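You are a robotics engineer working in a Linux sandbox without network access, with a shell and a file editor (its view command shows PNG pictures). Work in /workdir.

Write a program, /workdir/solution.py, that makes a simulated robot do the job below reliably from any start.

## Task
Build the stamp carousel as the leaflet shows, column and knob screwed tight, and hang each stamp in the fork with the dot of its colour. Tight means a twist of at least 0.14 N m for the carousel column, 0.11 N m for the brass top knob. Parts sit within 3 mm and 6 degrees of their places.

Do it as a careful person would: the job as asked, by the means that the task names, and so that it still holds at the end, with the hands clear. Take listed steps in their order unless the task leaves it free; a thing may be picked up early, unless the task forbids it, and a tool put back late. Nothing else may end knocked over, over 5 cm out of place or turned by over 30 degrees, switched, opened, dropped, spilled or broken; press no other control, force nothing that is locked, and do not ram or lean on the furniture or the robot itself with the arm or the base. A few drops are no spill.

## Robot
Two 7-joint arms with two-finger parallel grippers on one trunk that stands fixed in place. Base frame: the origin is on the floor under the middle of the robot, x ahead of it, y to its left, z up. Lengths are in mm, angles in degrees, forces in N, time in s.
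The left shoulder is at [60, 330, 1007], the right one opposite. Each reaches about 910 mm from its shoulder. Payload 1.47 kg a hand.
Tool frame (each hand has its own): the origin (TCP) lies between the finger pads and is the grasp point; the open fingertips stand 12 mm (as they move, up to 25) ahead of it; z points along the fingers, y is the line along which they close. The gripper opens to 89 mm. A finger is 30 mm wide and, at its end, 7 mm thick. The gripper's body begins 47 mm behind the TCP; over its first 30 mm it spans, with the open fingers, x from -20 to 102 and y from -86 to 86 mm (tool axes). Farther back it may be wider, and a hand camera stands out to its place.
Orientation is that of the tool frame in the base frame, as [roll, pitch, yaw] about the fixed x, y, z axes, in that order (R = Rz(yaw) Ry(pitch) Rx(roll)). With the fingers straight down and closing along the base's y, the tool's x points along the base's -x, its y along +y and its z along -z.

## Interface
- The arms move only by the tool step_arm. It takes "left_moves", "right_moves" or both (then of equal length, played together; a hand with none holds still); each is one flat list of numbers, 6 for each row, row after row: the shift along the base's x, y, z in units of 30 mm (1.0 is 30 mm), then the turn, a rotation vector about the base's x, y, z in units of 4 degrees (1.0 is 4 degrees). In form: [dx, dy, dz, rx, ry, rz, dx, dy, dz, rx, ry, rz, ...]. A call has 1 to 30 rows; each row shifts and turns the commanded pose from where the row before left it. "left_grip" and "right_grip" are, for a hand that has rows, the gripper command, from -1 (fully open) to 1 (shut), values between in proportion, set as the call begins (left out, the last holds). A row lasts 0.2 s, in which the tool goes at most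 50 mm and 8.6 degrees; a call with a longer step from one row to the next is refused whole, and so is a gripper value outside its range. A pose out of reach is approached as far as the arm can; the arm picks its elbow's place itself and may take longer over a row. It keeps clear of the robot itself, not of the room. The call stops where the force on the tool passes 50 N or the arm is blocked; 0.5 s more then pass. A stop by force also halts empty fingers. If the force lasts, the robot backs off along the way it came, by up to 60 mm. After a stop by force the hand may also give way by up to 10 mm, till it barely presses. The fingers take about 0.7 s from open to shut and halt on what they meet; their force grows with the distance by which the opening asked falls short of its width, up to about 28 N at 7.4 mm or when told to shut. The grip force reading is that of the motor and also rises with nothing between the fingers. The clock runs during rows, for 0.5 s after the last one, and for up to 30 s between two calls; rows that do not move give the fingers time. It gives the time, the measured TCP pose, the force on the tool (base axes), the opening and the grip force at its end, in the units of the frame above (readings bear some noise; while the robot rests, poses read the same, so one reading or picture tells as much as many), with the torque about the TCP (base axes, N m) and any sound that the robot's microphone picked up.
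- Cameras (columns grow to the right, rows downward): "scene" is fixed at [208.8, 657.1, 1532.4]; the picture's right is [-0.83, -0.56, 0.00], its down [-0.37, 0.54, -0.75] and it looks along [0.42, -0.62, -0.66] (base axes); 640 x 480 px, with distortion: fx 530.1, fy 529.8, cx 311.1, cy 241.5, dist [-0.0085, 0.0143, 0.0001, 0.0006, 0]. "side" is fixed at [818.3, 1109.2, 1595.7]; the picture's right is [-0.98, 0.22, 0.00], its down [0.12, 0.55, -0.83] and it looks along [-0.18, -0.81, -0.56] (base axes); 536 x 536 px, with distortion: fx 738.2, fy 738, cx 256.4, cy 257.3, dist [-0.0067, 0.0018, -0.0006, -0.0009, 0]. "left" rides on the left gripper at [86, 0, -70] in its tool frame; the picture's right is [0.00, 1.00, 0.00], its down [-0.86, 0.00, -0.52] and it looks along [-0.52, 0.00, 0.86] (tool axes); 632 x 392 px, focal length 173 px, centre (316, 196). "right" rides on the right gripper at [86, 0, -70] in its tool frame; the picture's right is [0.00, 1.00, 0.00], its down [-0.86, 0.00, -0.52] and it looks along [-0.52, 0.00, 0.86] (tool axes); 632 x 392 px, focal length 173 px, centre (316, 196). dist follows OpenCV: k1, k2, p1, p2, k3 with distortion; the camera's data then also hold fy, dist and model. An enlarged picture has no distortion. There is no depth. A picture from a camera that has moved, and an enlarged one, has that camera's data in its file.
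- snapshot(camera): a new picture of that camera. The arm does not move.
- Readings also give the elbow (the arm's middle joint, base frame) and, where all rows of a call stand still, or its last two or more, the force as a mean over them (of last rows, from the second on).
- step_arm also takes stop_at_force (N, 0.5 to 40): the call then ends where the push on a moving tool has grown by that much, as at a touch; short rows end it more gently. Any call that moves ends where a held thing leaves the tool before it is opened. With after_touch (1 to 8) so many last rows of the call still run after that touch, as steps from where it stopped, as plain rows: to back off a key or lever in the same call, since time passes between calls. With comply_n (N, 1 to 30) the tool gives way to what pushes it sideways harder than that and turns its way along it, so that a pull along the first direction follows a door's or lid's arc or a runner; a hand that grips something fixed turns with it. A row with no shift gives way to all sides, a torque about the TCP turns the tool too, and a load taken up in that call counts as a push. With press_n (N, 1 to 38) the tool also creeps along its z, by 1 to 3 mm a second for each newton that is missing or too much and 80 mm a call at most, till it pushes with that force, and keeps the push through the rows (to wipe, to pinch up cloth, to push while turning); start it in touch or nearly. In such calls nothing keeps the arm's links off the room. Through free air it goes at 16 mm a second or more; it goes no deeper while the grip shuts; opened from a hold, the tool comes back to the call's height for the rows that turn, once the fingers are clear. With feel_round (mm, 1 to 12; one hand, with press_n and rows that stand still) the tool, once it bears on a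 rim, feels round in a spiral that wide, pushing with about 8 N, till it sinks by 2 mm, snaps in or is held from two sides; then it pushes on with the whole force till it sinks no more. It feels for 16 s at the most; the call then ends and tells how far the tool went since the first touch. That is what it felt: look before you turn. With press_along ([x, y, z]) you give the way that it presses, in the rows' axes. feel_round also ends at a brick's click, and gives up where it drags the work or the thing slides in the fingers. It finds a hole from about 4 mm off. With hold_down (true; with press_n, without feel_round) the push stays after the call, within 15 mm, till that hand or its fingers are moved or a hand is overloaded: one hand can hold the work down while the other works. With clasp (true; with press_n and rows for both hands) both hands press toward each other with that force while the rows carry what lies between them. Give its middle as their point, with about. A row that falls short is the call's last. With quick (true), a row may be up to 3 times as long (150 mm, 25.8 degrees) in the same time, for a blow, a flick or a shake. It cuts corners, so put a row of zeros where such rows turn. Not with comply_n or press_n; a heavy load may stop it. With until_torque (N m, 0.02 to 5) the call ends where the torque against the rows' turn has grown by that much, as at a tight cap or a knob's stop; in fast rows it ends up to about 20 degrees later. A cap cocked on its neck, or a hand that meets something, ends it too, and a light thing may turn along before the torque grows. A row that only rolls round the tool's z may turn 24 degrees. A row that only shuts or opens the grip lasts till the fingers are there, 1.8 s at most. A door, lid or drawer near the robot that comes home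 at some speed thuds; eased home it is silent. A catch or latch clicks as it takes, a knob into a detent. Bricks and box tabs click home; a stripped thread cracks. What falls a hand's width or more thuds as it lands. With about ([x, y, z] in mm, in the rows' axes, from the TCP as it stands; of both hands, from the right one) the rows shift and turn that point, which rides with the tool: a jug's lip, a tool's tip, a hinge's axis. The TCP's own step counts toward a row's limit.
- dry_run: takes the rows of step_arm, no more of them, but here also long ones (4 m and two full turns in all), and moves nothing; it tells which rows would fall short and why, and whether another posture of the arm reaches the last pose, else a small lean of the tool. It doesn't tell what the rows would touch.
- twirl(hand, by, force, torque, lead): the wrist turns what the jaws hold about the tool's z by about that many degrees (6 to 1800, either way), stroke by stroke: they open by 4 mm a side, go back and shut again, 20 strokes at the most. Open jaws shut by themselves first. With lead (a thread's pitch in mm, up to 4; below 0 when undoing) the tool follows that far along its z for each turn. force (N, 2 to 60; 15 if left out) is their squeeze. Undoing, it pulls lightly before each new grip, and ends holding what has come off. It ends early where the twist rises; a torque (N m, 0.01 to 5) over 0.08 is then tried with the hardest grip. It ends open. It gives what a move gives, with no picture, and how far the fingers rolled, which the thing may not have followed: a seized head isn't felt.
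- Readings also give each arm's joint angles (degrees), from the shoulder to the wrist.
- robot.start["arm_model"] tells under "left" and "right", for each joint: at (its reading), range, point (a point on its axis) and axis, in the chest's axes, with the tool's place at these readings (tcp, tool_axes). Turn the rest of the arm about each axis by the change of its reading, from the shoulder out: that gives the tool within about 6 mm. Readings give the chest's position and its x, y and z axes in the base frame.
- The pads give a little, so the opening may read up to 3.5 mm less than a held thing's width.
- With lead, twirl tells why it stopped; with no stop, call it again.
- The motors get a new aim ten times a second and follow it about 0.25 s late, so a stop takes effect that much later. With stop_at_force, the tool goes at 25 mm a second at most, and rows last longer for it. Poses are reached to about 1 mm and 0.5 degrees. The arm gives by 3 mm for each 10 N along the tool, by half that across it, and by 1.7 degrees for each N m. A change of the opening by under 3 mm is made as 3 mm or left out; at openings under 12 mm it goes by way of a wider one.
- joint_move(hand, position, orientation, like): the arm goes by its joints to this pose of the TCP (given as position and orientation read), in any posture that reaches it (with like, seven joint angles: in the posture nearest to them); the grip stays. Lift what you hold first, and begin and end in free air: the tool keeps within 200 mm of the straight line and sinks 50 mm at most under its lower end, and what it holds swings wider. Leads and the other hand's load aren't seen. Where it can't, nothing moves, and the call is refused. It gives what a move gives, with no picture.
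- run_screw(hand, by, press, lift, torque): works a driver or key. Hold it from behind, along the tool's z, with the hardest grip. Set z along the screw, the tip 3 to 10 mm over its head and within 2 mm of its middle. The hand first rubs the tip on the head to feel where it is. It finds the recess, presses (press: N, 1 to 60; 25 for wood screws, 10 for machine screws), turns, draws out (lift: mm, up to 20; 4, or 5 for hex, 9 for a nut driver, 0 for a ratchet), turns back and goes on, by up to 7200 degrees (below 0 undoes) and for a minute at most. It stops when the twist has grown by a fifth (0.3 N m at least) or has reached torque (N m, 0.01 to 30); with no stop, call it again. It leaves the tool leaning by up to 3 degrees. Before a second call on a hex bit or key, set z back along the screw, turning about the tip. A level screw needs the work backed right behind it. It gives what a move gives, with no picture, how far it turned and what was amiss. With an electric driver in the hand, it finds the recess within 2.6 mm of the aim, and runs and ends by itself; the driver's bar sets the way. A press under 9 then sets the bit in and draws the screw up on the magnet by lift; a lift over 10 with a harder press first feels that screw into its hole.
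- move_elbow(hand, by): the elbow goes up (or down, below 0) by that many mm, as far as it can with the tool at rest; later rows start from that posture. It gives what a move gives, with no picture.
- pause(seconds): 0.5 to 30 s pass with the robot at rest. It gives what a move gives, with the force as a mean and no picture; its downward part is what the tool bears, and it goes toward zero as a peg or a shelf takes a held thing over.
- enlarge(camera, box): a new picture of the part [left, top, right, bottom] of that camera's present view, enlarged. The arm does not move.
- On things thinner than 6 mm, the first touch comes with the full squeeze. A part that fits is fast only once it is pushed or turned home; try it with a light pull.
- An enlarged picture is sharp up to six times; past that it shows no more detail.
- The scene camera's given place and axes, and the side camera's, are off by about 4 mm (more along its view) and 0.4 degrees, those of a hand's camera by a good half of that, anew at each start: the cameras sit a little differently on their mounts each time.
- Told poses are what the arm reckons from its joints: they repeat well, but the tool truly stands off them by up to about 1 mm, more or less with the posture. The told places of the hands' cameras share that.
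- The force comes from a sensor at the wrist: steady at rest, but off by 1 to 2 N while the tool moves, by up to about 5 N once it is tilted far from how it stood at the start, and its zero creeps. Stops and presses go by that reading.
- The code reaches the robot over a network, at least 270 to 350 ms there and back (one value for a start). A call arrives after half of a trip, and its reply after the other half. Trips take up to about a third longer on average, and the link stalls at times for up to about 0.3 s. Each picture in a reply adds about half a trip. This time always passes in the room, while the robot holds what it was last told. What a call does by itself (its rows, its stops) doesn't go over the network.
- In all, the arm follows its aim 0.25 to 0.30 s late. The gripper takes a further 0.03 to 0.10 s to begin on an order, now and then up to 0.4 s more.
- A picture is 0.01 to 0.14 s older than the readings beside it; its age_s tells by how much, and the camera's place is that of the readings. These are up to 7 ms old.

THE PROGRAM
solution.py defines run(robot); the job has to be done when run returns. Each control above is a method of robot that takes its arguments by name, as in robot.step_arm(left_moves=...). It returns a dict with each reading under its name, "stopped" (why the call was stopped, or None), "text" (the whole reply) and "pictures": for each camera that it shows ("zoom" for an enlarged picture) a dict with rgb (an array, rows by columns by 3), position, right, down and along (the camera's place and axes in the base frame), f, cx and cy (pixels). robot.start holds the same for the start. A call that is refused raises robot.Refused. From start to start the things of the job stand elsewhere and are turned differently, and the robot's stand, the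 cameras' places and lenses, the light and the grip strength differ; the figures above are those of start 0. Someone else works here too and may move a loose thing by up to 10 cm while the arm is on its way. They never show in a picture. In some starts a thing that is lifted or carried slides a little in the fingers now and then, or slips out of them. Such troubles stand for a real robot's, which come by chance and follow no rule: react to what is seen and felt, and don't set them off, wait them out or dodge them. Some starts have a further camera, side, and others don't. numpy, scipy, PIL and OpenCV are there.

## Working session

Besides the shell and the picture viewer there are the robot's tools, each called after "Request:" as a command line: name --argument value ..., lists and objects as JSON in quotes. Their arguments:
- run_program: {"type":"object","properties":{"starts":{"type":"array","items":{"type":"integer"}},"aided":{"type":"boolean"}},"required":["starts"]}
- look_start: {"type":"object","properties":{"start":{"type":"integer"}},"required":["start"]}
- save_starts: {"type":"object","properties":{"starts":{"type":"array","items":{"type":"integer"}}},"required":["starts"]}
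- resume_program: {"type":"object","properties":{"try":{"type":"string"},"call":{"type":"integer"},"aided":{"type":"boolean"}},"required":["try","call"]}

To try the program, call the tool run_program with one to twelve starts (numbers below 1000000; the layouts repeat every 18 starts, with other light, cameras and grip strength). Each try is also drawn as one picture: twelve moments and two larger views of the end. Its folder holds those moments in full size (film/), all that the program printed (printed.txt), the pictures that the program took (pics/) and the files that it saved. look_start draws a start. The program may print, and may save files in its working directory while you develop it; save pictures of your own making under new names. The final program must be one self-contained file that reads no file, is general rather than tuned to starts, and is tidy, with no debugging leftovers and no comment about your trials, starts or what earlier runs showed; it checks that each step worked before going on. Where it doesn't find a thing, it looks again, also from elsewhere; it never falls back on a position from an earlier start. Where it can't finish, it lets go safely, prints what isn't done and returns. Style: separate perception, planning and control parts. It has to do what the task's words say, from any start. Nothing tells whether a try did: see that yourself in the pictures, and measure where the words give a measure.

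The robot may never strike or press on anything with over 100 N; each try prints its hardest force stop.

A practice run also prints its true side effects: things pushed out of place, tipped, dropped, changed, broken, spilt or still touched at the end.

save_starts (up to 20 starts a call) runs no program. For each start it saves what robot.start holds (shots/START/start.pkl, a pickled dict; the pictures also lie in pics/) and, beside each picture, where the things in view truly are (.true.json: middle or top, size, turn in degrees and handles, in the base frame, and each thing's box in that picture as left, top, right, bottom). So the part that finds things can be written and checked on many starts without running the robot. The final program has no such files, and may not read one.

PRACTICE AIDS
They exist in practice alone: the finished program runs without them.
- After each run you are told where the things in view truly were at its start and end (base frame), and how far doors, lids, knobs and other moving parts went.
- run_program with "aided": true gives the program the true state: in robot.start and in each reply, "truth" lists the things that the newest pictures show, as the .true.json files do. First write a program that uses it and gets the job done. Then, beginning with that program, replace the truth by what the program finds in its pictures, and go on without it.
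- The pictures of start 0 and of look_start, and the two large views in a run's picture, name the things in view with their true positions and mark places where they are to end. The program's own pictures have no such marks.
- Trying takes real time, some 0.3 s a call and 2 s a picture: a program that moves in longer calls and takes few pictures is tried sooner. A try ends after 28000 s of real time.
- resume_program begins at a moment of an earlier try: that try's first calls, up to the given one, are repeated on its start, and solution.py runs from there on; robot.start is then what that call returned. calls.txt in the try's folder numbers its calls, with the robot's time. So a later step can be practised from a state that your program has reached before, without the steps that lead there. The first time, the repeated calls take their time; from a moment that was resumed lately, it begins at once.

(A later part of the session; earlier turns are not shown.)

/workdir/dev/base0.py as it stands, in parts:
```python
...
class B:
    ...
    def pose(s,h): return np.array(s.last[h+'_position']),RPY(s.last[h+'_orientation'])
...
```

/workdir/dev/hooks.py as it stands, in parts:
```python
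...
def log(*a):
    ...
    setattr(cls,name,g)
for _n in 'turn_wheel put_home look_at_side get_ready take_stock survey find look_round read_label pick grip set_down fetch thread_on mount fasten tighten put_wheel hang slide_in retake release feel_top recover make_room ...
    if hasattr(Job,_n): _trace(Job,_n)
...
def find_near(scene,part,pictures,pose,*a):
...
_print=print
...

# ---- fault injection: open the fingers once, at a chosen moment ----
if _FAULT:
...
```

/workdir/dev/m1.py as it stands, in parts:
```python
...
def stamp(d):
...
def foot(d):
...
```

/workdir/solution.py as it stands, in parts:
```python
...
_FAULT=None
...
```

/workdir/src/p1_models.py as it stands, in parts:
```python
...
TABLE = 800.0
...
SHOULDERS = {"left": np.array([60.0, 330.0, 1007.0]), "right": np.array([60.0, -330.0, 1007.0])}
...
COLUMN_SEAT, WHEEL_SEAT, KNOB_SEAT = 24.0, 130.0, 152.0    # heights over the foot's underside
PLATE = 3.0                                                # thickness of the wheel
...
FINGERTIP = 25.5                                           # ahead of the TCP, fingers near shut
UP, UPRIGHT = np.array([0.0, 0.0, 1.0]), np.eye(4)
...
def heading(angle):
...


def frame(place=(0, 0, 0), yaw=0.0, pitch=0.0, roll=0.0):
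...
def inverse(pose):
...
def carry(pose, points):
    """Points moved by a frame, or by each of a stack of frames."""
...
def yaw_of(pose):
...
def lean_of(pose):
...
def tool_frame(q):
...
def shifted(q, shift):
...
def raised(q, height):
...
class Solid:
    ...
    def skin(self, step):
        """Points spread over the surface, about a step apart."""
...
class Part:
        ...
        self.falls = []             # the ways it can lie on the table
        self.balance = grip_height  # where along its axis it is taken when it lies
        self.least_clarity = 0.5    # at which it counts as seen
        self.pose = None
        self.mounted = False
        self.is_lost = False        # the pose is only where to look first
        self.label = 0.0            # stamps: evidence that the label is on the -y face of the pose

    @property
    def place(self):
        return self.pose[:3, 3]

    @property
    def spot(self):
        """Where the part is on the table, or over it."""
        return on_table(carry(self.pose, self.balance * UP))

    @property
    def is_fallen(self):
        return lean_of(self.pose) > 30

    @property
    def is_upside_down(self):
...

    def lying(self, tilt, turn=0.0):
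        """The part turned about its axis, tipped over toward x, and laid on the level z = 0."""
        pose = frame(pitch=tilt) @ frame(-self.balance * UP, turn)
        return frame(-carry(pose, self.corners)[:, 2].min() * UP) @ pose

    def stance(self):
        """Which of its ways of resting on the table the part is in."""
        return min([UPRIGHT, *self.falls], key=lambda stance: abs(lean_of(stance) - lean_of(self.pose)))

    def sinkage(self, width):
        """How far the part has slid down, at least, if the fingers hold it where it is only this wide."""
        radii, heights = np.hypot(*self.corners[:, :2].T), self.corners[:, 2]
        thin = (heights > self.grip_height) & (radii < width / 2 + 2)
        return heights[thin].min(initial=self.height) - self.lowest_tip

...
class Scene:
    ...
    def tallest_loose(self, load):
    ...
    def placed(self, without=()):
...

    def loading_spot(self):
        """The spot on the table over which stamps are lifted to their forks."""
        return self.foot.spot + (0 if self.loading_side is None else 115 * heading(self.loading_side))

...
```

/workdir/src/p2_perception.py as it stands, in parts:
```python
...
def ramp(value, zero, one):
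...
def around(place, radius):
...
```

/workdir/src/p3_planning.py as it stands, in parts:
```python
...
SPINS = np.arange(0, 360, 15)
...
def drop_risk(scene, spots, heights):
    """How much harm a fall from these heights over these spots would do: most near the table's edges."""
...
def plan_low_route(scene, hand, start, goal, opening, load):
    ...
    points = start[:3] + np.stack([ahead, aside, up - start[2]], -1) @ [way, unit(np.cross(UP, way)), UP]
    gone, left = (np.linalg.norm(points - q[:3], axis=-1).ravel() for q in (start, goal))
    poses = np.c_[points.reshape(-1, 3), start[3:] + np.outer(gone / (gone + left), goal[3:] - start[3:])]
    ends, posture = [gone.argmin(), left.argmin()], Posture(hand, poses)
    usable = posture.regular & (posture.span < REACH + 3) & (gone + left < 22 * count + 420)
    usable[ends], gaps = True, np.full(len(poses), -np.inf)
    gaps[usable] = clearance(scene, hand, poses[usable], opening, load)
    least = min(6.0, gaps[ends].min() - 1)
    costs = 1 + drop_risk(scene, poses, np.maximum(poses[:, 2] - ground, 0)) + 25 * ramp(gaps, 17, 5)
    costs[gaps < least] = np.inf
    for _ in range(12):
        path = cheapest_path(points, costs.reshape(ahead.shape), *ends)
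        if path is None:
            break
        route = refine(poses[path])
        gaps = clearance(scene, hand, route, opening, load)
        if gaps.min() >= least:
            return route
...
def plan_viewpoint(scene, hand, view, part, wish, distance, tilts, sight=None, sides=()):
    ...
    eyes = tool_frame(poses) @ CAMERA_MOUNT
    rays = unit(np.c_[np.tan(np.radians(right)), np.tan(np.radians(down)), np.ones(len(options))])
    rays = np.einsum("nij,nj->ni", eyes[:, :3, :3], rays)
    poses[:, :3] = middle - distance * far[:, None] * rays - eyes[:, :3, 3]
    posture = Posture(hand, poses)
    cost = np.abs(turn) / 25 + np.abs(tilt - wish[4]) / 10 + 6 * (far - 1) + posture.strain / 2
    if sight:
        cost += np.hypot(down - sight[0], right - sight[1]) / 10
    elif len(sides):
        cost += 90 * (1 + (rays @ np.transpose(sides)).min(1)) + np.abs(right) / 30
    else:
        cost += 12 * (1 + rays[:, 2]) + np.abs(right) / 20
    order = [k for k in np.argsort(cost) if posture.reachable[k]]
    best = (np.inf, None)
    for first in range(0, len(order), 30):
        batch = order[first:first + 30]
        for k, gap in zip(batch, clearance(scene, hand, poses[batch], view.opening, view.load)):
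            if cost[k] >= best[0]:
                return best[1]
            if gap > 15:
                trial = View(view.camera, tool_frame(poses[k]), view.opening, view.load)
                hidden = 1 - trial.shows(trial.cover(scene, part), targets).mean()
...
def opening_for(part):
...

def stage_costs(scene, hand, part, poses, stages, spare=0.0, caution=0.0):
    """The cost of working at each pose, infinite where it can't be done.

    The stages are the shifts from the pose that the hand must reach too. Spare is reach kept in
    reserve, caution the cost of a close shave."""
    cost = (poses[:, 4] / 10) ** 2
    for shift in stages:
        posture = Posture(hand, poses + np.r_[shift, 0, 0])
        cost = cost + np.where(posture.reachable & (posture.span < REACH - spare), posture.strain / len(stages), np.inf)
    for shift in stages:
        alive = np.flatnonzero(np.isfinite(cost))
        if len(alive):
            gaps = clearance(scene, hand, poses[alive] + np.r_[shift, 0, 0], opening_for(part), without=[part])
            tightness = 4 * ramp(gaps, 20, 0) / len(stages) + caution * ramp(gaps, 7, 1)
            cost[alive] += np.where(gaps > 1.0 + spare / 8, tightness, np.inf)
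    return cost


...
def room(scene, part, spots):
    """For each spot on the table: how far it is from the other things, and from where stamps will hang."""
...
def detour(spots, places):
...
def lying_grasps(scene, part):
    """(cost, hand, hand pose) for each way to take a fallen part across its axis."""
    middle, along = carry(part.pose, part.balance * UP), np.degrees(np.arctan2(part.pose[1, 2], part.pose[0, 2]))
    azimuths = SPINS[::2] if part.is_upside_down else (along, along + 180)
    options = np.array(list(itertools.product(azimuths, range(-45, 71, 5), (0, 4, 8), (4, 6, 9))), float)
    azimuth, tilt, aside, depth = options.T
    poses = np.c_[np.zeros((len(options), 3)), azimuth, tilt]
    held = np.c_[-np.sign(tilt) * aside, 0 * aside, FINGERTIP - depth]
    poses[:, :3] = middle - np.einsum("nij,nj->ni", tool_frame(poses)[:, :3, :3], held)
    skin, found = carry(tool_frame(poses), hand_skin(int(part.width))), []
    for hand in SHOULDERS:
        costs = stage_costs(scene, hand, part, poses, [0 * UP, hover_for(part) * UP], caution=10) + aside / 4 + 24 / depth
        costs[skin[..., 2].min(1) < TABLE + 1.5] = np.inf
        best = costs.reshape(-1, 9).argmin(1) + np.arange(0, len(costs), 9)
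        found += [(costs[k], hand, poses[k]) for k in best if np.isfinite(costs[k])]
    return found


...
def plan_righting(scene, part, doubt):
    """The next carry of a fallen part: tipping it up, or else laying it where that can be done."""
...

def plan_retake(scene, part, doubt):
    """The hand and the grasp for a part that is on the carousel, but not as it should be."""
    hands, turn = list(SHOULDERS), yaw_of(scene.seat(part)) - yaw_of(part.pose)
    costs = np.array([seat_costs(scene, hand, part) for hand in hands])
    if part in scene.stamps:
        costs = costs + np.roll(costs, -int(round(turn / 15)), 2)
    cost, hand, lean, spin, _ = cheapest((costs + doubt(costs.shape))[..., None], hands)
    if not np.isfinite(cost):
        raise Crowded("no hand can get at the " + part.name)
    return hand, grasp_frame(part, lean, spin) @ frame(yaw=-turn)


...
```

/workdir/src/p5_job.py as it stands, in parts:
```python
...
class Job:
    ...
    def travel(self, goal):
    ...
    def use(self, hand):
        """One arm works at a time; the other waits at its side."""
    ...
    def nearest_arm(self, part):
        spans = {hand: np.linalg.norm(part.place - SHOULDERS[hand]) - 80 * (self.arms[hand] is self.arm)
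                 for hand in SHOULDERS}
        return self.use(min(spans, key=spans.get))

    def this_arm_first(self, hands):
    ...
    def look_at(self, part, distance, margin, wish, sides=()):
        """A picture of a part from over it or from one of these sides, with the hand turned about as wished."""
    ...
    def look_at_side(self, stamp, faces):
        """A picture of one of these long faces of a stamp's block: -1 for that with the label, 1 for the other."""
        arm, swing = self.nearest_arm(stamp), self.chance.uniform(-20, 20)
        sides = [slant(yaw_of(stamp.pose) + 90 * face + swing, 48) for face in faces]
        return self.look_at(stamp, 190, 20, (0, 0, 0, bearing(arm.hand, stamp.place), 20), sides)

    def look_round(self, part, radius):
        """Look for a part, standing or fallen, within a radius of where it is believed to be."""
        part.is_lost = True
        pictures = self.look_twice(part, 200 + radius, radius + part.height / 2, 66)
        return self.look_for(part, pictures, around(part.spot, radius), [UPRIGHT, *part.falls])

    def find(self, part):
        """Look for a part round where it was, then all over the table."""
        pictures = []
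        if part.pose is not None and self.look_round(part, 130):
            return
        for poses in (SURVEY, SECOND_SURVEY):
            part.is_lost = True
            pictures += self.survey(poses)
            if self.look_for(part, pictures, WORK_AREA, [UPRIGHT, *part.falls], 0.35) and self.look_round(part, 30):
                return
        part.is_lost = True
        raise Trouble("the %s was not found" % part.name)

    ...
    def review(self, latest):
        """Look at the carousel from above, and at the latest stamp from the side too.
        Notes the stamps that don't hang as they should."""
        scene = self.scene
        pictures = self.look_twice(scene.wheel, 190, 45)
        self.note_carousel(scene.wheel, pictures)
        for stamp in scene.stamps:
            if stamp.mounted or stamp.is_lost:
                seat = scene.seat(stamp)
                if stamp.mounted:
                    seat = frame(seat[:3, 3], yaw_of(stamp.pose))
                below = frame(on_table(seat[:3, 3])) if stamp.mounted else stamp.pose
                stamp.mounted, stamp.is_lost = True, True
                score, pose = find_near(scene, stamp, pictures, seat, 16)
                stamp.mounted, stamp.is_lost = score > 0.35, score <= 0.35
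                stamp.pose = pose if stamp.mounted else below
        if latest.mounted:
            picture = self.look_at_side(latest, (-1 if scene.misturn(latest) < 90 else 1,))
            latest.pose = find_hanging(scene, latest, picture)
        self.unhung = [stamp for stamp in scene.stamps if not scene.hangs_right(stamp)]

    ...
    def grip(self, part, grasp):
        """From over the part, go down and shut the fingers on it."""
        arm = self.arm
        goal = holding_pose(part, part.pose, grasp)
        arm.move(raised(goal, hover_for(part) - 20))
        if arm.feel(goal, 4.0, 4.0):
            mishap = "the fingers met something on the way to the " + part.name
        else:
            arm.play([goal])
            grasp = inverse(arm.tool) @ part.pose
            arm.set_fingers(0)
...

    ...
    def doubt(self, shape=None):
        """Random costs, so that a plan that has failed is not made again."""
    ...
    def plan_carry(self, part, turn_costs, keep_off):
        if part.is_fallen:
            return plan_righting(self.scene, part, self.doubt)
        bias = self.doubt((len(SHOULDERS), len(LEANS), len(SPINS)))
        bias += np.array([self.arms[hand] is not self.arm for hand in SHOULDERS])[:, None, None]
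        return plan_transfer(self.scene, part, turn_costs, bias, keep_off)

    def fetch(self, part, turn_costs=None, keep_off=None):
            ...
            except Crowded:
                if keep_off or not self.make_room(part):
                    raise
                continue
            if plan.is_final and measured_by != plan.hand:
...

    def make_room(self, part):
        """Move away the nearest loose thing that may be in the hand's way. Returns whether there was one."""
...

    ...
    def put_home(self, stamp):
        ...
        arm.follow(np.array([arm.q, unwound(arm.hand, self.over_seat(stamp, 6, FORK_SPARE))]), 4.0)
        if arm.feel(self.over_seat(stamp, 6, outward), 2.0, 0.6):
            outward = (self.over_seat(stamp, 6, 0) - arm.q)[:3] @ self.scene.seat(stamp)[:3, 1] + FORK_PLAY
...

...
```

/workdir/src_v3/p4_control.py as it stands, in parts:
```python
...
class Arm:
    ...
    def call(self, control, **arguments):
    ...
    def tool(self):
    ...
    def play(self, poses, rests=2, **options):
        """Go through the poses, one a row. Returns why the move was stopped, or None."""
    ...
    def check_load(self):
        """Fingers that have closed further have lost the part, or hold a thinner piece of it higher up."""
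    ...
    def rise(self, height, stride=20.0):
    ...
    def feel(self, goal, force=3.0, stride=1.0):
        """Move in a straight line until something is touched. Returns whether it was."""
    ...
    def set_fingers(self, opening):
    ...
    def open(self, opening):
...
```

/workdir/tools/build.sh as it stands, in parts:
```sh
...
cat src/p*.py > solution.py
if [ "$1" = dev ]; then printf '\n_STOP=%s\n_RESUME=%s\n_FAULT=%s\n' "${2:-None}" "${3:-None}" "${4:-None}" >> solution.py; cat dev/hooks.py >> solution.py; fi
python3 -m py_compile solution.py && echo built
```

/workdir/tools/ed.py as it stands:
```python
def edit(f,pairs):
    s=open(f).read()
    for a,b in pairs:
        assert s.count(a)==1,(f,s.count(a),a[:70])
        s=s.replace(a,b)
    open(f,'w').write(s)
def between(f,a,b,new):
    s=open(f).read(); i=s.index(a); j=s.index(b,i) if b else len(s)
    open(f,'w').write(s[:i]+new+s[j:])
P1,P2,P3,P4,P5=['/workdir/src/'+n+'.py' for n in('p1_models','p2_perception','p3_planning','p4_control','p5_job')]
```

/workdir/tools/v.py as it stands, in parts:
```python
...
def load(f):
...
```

View /workdir/view/k.png

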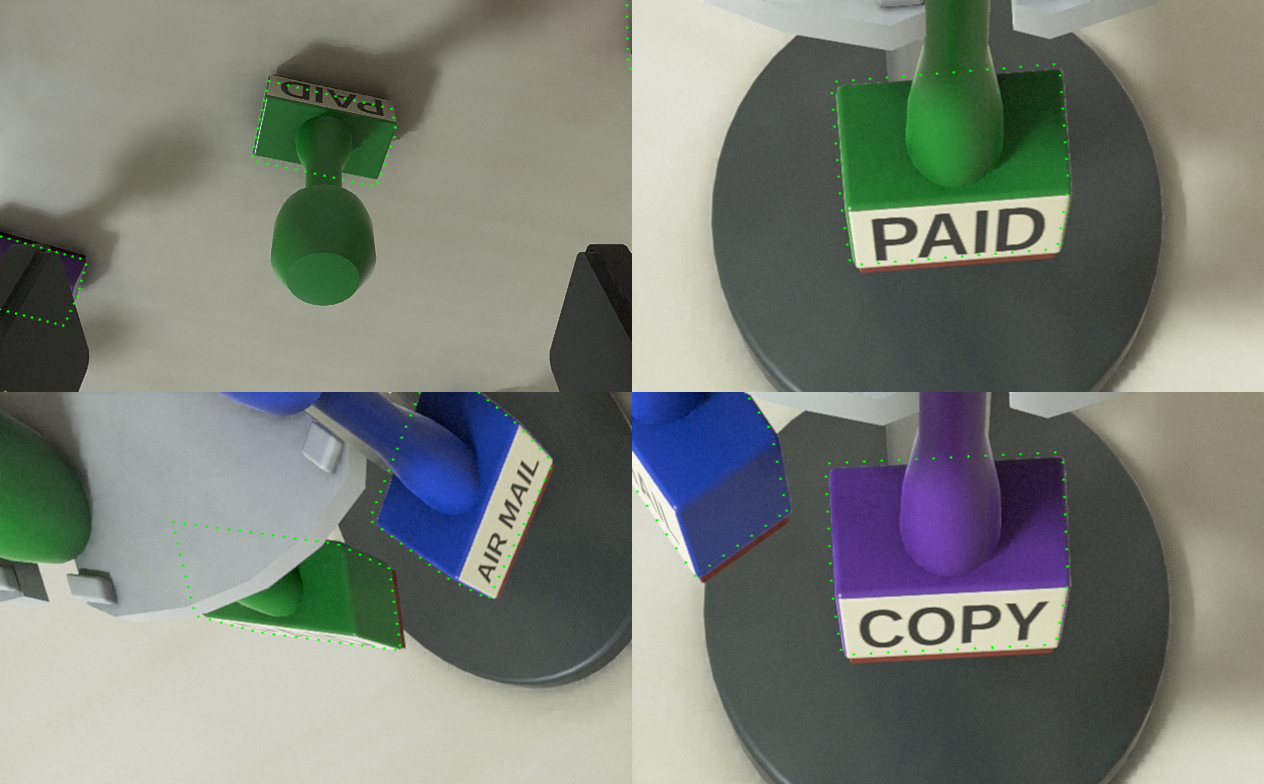

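```bash
cd /workdir; python3 - <<'E'
exec(open('/workdir/tools/ed.py').read())
between(P1,'    def stance(self):','    def sinkage','''    def stance(self):
        """How the part rests, whatever its spot and the direction in which it points."""
        direction = np.degrees(np.arctan2(*self.pose[1::-1, 2])) if self.is_fallen else yaw_of(self.pose)
        return inverse(frame(self.spot, direction)) @ self.pose

''')
edit(P1,[('''    def lying(self''','''    @property
    def heights(self):
        """Of its lowest and its highest point over the table."""
        heights = carry(self.pose, self.corners)[:, 2] - TABLE
        return heights.min(), heights.max()

    def lying(self'''),
("    def loading_spot(",'''    def stances(self, part):
        """The ways in which a part may come to rest when dropped: on the table, the foot's rim or the wheel."""
        stances = [UPRIGHT, *part.falls]
        if part is self.wheel:
            stances.append(frame(7 * UP))
        if part is self.knob and self.wheel.mounted:
            stances += [frame((WHEEL_SEAT + PLATE) * UP) @ stance for stance in stances]
        return stances

    def loading_spot(''')])
edit(P3,[
("""    costs = 1 + drop_risk(scene, poses, np.maximum(poses[:, 2] - ground, 0)) + 25 * ramp(gaps, 17, 5)
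""","""    heights = np.maximum(poses[:, 2] - ground, 0)
    beside = np.min([detour(poses[:, :3], [part.spot]) - part.radius for part in scene.placed([scene.leaflet])], 0)
    overhang = ramp(beside - load[0].radius, 25, 0) * ramp(heights, 16, 60)
    costs = 1 + drop_risk(scene, poses, heights) + 12 * overhang + 25 * ramp(gaps, 17, 5)
"""),
("""    order = [k for k in np.argsort(cost) if posture.reachable[k]]
""","""    is_over_all = poses[:, 2] > scene.tallest_loose(None) + 40
    order = [k for k in np.argsort(cost) if posture.reachable[k] and (is_over_all[k] or not sides)]
"""),
("    elif len(sides):","    elif sides:"),
("def plan_retake(",'''def plan_drag(scene, part, doubt):
    """The hand, its pose with the shut fingertips on top of a low part, and the shift that draws it into the open."""
    top = np.r_[carry(part.pose, part.cores[0])[:2], TABLE + part.heights[1]]
    azimuth, tilt = np.array(list(itertools.product(SPINS, range(-30, 61, 10))), float).T
    poses = np.c_[np.zeros((len(tilt), 3)), azimuth, tilt]
    edges = np.c_[-14 * np.sign(tilt), 0 * tilt, FINGERTIP + 0 * tilt]
    poses[:, :3] = top - np.einsum("nij,nj->ni", tool_frame(poses)[:, :3, :3], edges)
    shifts = np.array([length * heading(direction) for direction in SPINS for length in (50, 80)])
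    gaps = room(scene, part, carry(part.pose, part.spine) + np.linspace(0, shifts, 5)[:, :, None]).min(2)
    costs = (drop_risk(scene, part.spot + shifts, 0.0) - np.minimum(gaps[-1], 70) / 5
             + 20 * (gaps.min(0) < min(gaps[0, 0] - 3, part.radius)) + doubt(len(shifts)))
    for shift in shifts[np.argsort(costs)[:6]]:
        options = [stage_costs(scene, hand, part, poses, [0 * UP, 30 * UP, shift / 2, shift], caution=10, opening=0)
                   for hand in SHOULDERS]
        hand, best = np.unravel_index(np.argmin(options), np.shape(options))
        if np.isfinite(options[hand][best]):
            return list(SHOULDERS)[hand], poses[best], shift
    return None


def plan_retake('''),
("def stage_costs(scene, hand, part, poses, stages, spare=0.0, caution=0.0):","def stage_costs(scene, hand, part, poses, stages, spare=0.0, caution=0.0, opening=None):"),
("    cost = (poses[:, 4] / 10) ** 2\n","    cost, opening = (poses[:, 4] / 10) ** 2, opening_for(part) if opening is None else opening\n"),
("poses[alive] + np.r_[shift, 0, 0], opening_for(part), without=[part])","poses[alive] + np.r_[shift, 0, 0], opening, without=[part])"),
("        costs[skin[..., 2].min(1) < TABLE + 1.5] = np.inf","        costs[skin[..., 2].min(1) < TABLE + part.heights[0] + 1.5] = np.inf"),
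])
edit(P5,[
("""        spans = {hand: np.linalg.norm(part.place - SHOULDERS[hand]) - 80 * (self.arms[hand] is self.arm)
                 for hand in SHOULDERS}
        return self.use(min(spans, key=spans.get))
""","""        \"\"\"The arm at work if it is near enough to look at the part, else the one that is nearer.\"\"\"
        spans = {hand: max(np.linalg.norm(part.place - SHOULDERS[hand]), 700) for hand in SHOULDERS}
        return self.use(min(self.this_arm_first(spans), key=spans.get))
"""),
("return self.look_at(stamp, 190, 20,","return self.look_at(stamp, 190 if stamp.mounted else 240, 20,"),
("around(part.spot, radius), [UPRIGHT, *part.falls])","around(part.spot, radius), self.scene.stances(part))"),
("WORK_AREA, [UPRIGHT, *part.falls], 0.35) and self.look_round(part, 30):","WORK_AREA, self.scene.stances(part), 0.35) and self.look_round(part, 30):"),
("find_near(scene, stamp, pictures, seat, 16)","find_near(scene, stamp, pictures, seat, 19)"),
("""        if arm.feel(goal, 4.0, 4.0):
            mishap = "the fingers met something on the way to the " + part.name
        else:
            arm.play([goal])
""","""        is_touched = arm.feel(goal, 4.0, 4.0)
        if is_touched and arm.q[2] > goal[2] + 5:
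            mishap = "the fingers met something on the way to the " + part.name
        else:
            arm.play([raised(arm.q, 1.5) if is_touched else goal])
"""),
("""            return plan_righting(self.scene, part, self.doubt)
""","""            return plan_righting(self.scene, part, self.doubt)
        if part.heights[0] > 3:
            keep_off = self.scene.foot
"""),
("""                if keep_off or not self.make_room(part):
                    raise
""","""                if not self.drag(part) and (keep_off or not self.make_room(part)):
                    raise
"""),
("    def make_room(self, part):",'''    def drag(self, part):
        """Press lightly on a low part and draw it into the open. Returns whether that could be tried."""
        plan = part.heights[1] < 45 and plan_drag(self.scene, part, self.doubt)
        if plan:
            arm, q, shift = self.use(plan[0]), *plan[1:]
            arm.open(0)
            self.travel(raised(q, 25))
            if arm.feel(raised(q, -12), 2.5, 1.5):
                pressed = raised(arm.q, -0.8)
                arm.play([pressed])
                arm.feel(shifted(pressed, shift), 10.0, 4.0)
                part.pose = frame(shift) @ part.pose
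            part.is_lost = True
            arm.rise(40)
        return bool(plan)

    def make_room(self, part):'''),
("outward), 2.0, 0.6):","outward), 1.7, 0.6):"),
])
s=open('dev/hooks.py').read()
s=s.replace("'turn_wheel put_home","'drag turn_wheel put_home")
i=s.index('# ---- fault injection')
s=s[:i]+'''# ---- fault injection: open the fingers once, where the load first is so near the foot's axis ----
if _FAULT:
    _play=Arm.play
    def _p(s,poses,*a,**k):
        F=_S.setdefault('faults',None)
        if F is None:
            rng=np.random.default_rng(int(abs(s.robot.start['left_position'][0]*10+s.robot.start['right_position'][1]*1000)))
            F=_S['faults']={n:float(rng.uniform(*v)) for n,v in _FAULT[int(rng.integers(len(_FAULT)))].items()}; _print('FAULTS',{n:round(v) for n,v in F.items()})
        n=s.load and s.load[0].name.split()[0]
        if n in F and len(poses)>1 and lean_of(s.tool@s.load[1])<30:
            d=np.linalg.norm((tool_frame(poses)@s.load[1])[:,:2,3]-_S['job'].scene.foot.place[:2],axis=1); hit=np.flatnonzero(d<F[n])
            if len(hit) and d[0]>F[n]-3:
                del F[n]; _play(s,poses[:hit[0]+1],*a,**k); log('INJECT',n,'r %.0f'%d[hit[0]],'h %.0f'%((s.tool@s.load[1])[2,3]-TABLE))
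                s.set_fingers(s.opening+14); s.call('pause',seconds=1.0); s.set_fingers(0); s.check_load()
        return _play(s,poses,*a,**k)
    Arm.play=_p
'''
open('dev/hooks.py','w').write(s)
E
(python3 dev/t25.py 0 1 2 3 4 5 6 7 8 > /tmp/a.txt 2>&1 &  python3 dev/t25.py 9 10 11 12 13 14 15 16 17 > /tmp/b.txt 2>&1; wait); cat /tmp/a.txt /tmp/b.txt | cut -c1-100,190-; cat dev/t19.py
```

```text
0: colL0(302|34) [-105] wheL0(417|252) knoL0(434|260) pur*R0(311|0)R10(103|63)t-60v2/100 blaR20(345|greR10(293|60)t0v2/100 gap 6 4s max 0.3
1: colL0(264|34) [-90] kno*L0(120|0) wheL0(433|277) knoL0(348|246) purL0(188|75)t-60v7/100 yelL0(107dR0(376|85)t0v2/100 gap 9 4s max 0.3
2: col*L20(280|0)R0(218|34) [-90] wheR0(290|264) kno*L0(149|0)R0(266|240) purR0(205|151)t-60v7/100 bv4/100 yelR10(190|90)t0v8/100 gap 9 5s max 0.2
3: colL0(325|34) [-90] bla*R0(50|0) wheL0(409|279) knoL0(417|252) blaR0(106|66)t-60v1/100 bluR10(231yelR0(191|91)t0v3/100 gap 10 4s max 0.3
4: colL0(368|34) [-75] wheL0(295|262) knoL0(287|253) bluR0(405|77)t-60v1/100 greR0(227|68)t-60v1/100v4/100 gap 7 4s max 0.3
5: colL0(242|33) [-90] wheL0(285|251) kno*L20(265|0)L0(272|246) bluR0(326|94)t-60v4/100 yelR0(104|65(264|84)t0v3/100 gap 6 6s max 0.2
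6: col*L10(115|0)L0(205|33) [-90] kno*R0(69|0) wheL0(433|329) kno*R0(248|171)L0(313|254) redR0(126|6reR0(155|80)t-60v1/100 blaR0(168|98)t0v4/100 gap 8 6s max 0.3
7: colL0(302|34) [-75] wheL0(403|275) knoL0(308|240) blaR0(268|94)t-60v1/100 bluL0(118|82)t-55v3/1005/100 gap 8 4s max 0.3
8: colL0(250|33) [-60] blu*L0(58|0) wheL0(324|256) kno*L20(102|0)L0(322|254) blaR0(246|77)t-60v3/10050v3/100 yelR0(330|85)t0v2/100 gap 8 6s max 0.3
9: colL0(377|34) [-45] blu*R0(54|0) wheR0(370|258) knoL0(525|261) bluR0(248|67)t60v8/100 redR0(234|66|82)t0v4/100 gap 8 5s max 0.3
10: colL0(347|34) [-75] wheL0(386|291) knoL0(365|243) blaR0(367|136)t-60v4/100 greR0(165|141)t-55v3/0v3/100 gap 9 4s max 0.3
11: col*L20(131|0)L0(214|33) [-75] pur*R0(78|0) wheL0(286|253) knoL0(254|226) bluR0(240|72)t-60v7/1060v7/100 greR0(186|84)t0v3/100 gap 5 8s max 0.2
12: colL0(512|34) [-45] blu*R0(197|0) wheL0(508|430) knoL0(431|276) greR0(227|191)t60v14/100 redR0(2elR0(335|232)t0v0/100 gap 9 5s max 0.3
13: colL0(248|34) [-90] wheL0(429|266) knoL0(442|268) purL0(138|80)t-60v8/100 yelL10(130|67)t-60v8/1dR10(343|68)t0v8/100 gap 10 6s max 0.3
14: col*L10(102|0)L0(162|48) [-75] wheL10(398|276) kno*L20(306|0)R0(289|247) blaR0(162|73)t-50v3/1000v3/100 redR0(140|71)t0v2/100 gap 8 8s max 0.3
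15: col*L10(253|0)L0(218|34) [-90] wheL0(315|256) knoL0(279|254) bluR0(120|82)t-40v4/100 blaR10(354|60v1/100 purR0(264|83)t0v4/100 gap 9 4s max 0.2
16: col*L10(285|0)R0(173|33) [-105] yel*R0(50|0) gre*R0(386|93) wheR10(411|265) knoR0(330|245) bluR0 redR0(317|89)t60v6/100 purR0(102|64)t0v6/100 gap 9 6s max 0.3
17: col*L10(126|0)L0(188|33) [-105] wheL0(380|268) kno*R20(359|282)L0(570|258) purR10(323|70)t-60v2/|66)t-75v8/100 greR10(204|63)t0v3/100 gap 8 7s max 0.3
__name__='x'; exec(open('dev/t4.py').read())
N=[0,0,0,0]
for i in map(int,sys.argv[1:]):
    rng=np.random.default_rng(i); S=scene_for(i,rng); out=[]
    for p in [S.column,S.column,S.knob,S.knob,S.stamps[0],S.stamps[1],S.stamps[2]]:
        keep=p.pose; 
        while 1:
            st=p.falls[rng.integers(len(p.falls))]; lo,hi=S.table_span; pl=keep[:3,3]+np.r_[rng.normal(0,40,2),0]; yaw=rng.uniform(-180,180); p.pose=frame(pl,yaw)@st
            pts=carry(p.pose,p.skin)
            if min(s.distance(carry(inverse(o.pose),pts)).min() for o in S.placed([p]) for s in o.bulk)>1: break
        seq='%d %s %s'%(i,p.name,pl[:2].round()); t0=time.time()
        for k in range(4):
            seq+=' [%d %d]'%(np.degrees(np.arctan2(p.pose[1,2],p.pose[0,2])),round(lean_of(p.pose)))
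            try: T=plan_righting(S,p,lambda:0)
            except Trouble:
                seq+=' TROUBLE '+str(sorted([(round(np.linalg.norm((o.place-pl)[:2])),o.name[:6]) for o in S.placed([p])])[:1])
                D={}
                for c,h,q in lying_grasps(S,p): D.setdefault(h[0]+str(round(float(wrap(q[3])))),set()).add(int(q[4]))
                seq+=str({a:(min(v),max(v)) for a,v in list(D.items())[:3]})+str(S.leaflet.place[:2].round())
                k=3; break
            p.pose=T.target
            if lean_of(p.pose)<5: break
            p.pose=frame(carry(p.pose,p.balance*UP)*(1,1,0)+TABLE*UP,np.degrees(np.arctan2(p.pose[1,2],p.pose[0,2])))@p.stance()
        N[k]+=1
        if k>=2: print(seq,'%.1fs'%(time.time()-t0))
        p.pose=keep
print(N)
```

```bash
cd /workdir; ls; wc -l src/*; cat tools/build.sh
```

```text
__pycache__
dev
pics
runs
shots
solution.py
src
src_v1
src_v2
src_v3
start0
tools
view
   372 src/p1_models.py
   511 src/p2_perception.py
   594 src/p3_planning.py
   164 src/p4_control.py
   632 src/p5_job.py
  2273 total
#!/bin/bash
# build.sh final | dev [STOP] [RESUME tuple]
cd /workdir
cat src/p*.py > solution.py
if [ "$1" = dev ]; then printf '\n_STOP=%s\n_RESUME=%s\n_FAULT=%s\n' "${2:-None}" "${3:-None}" "${4:-None}" >> solution.py; cat dev/hooks.py >> solution.py; fi
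python3 -m py_compile solution.py && echo built
```

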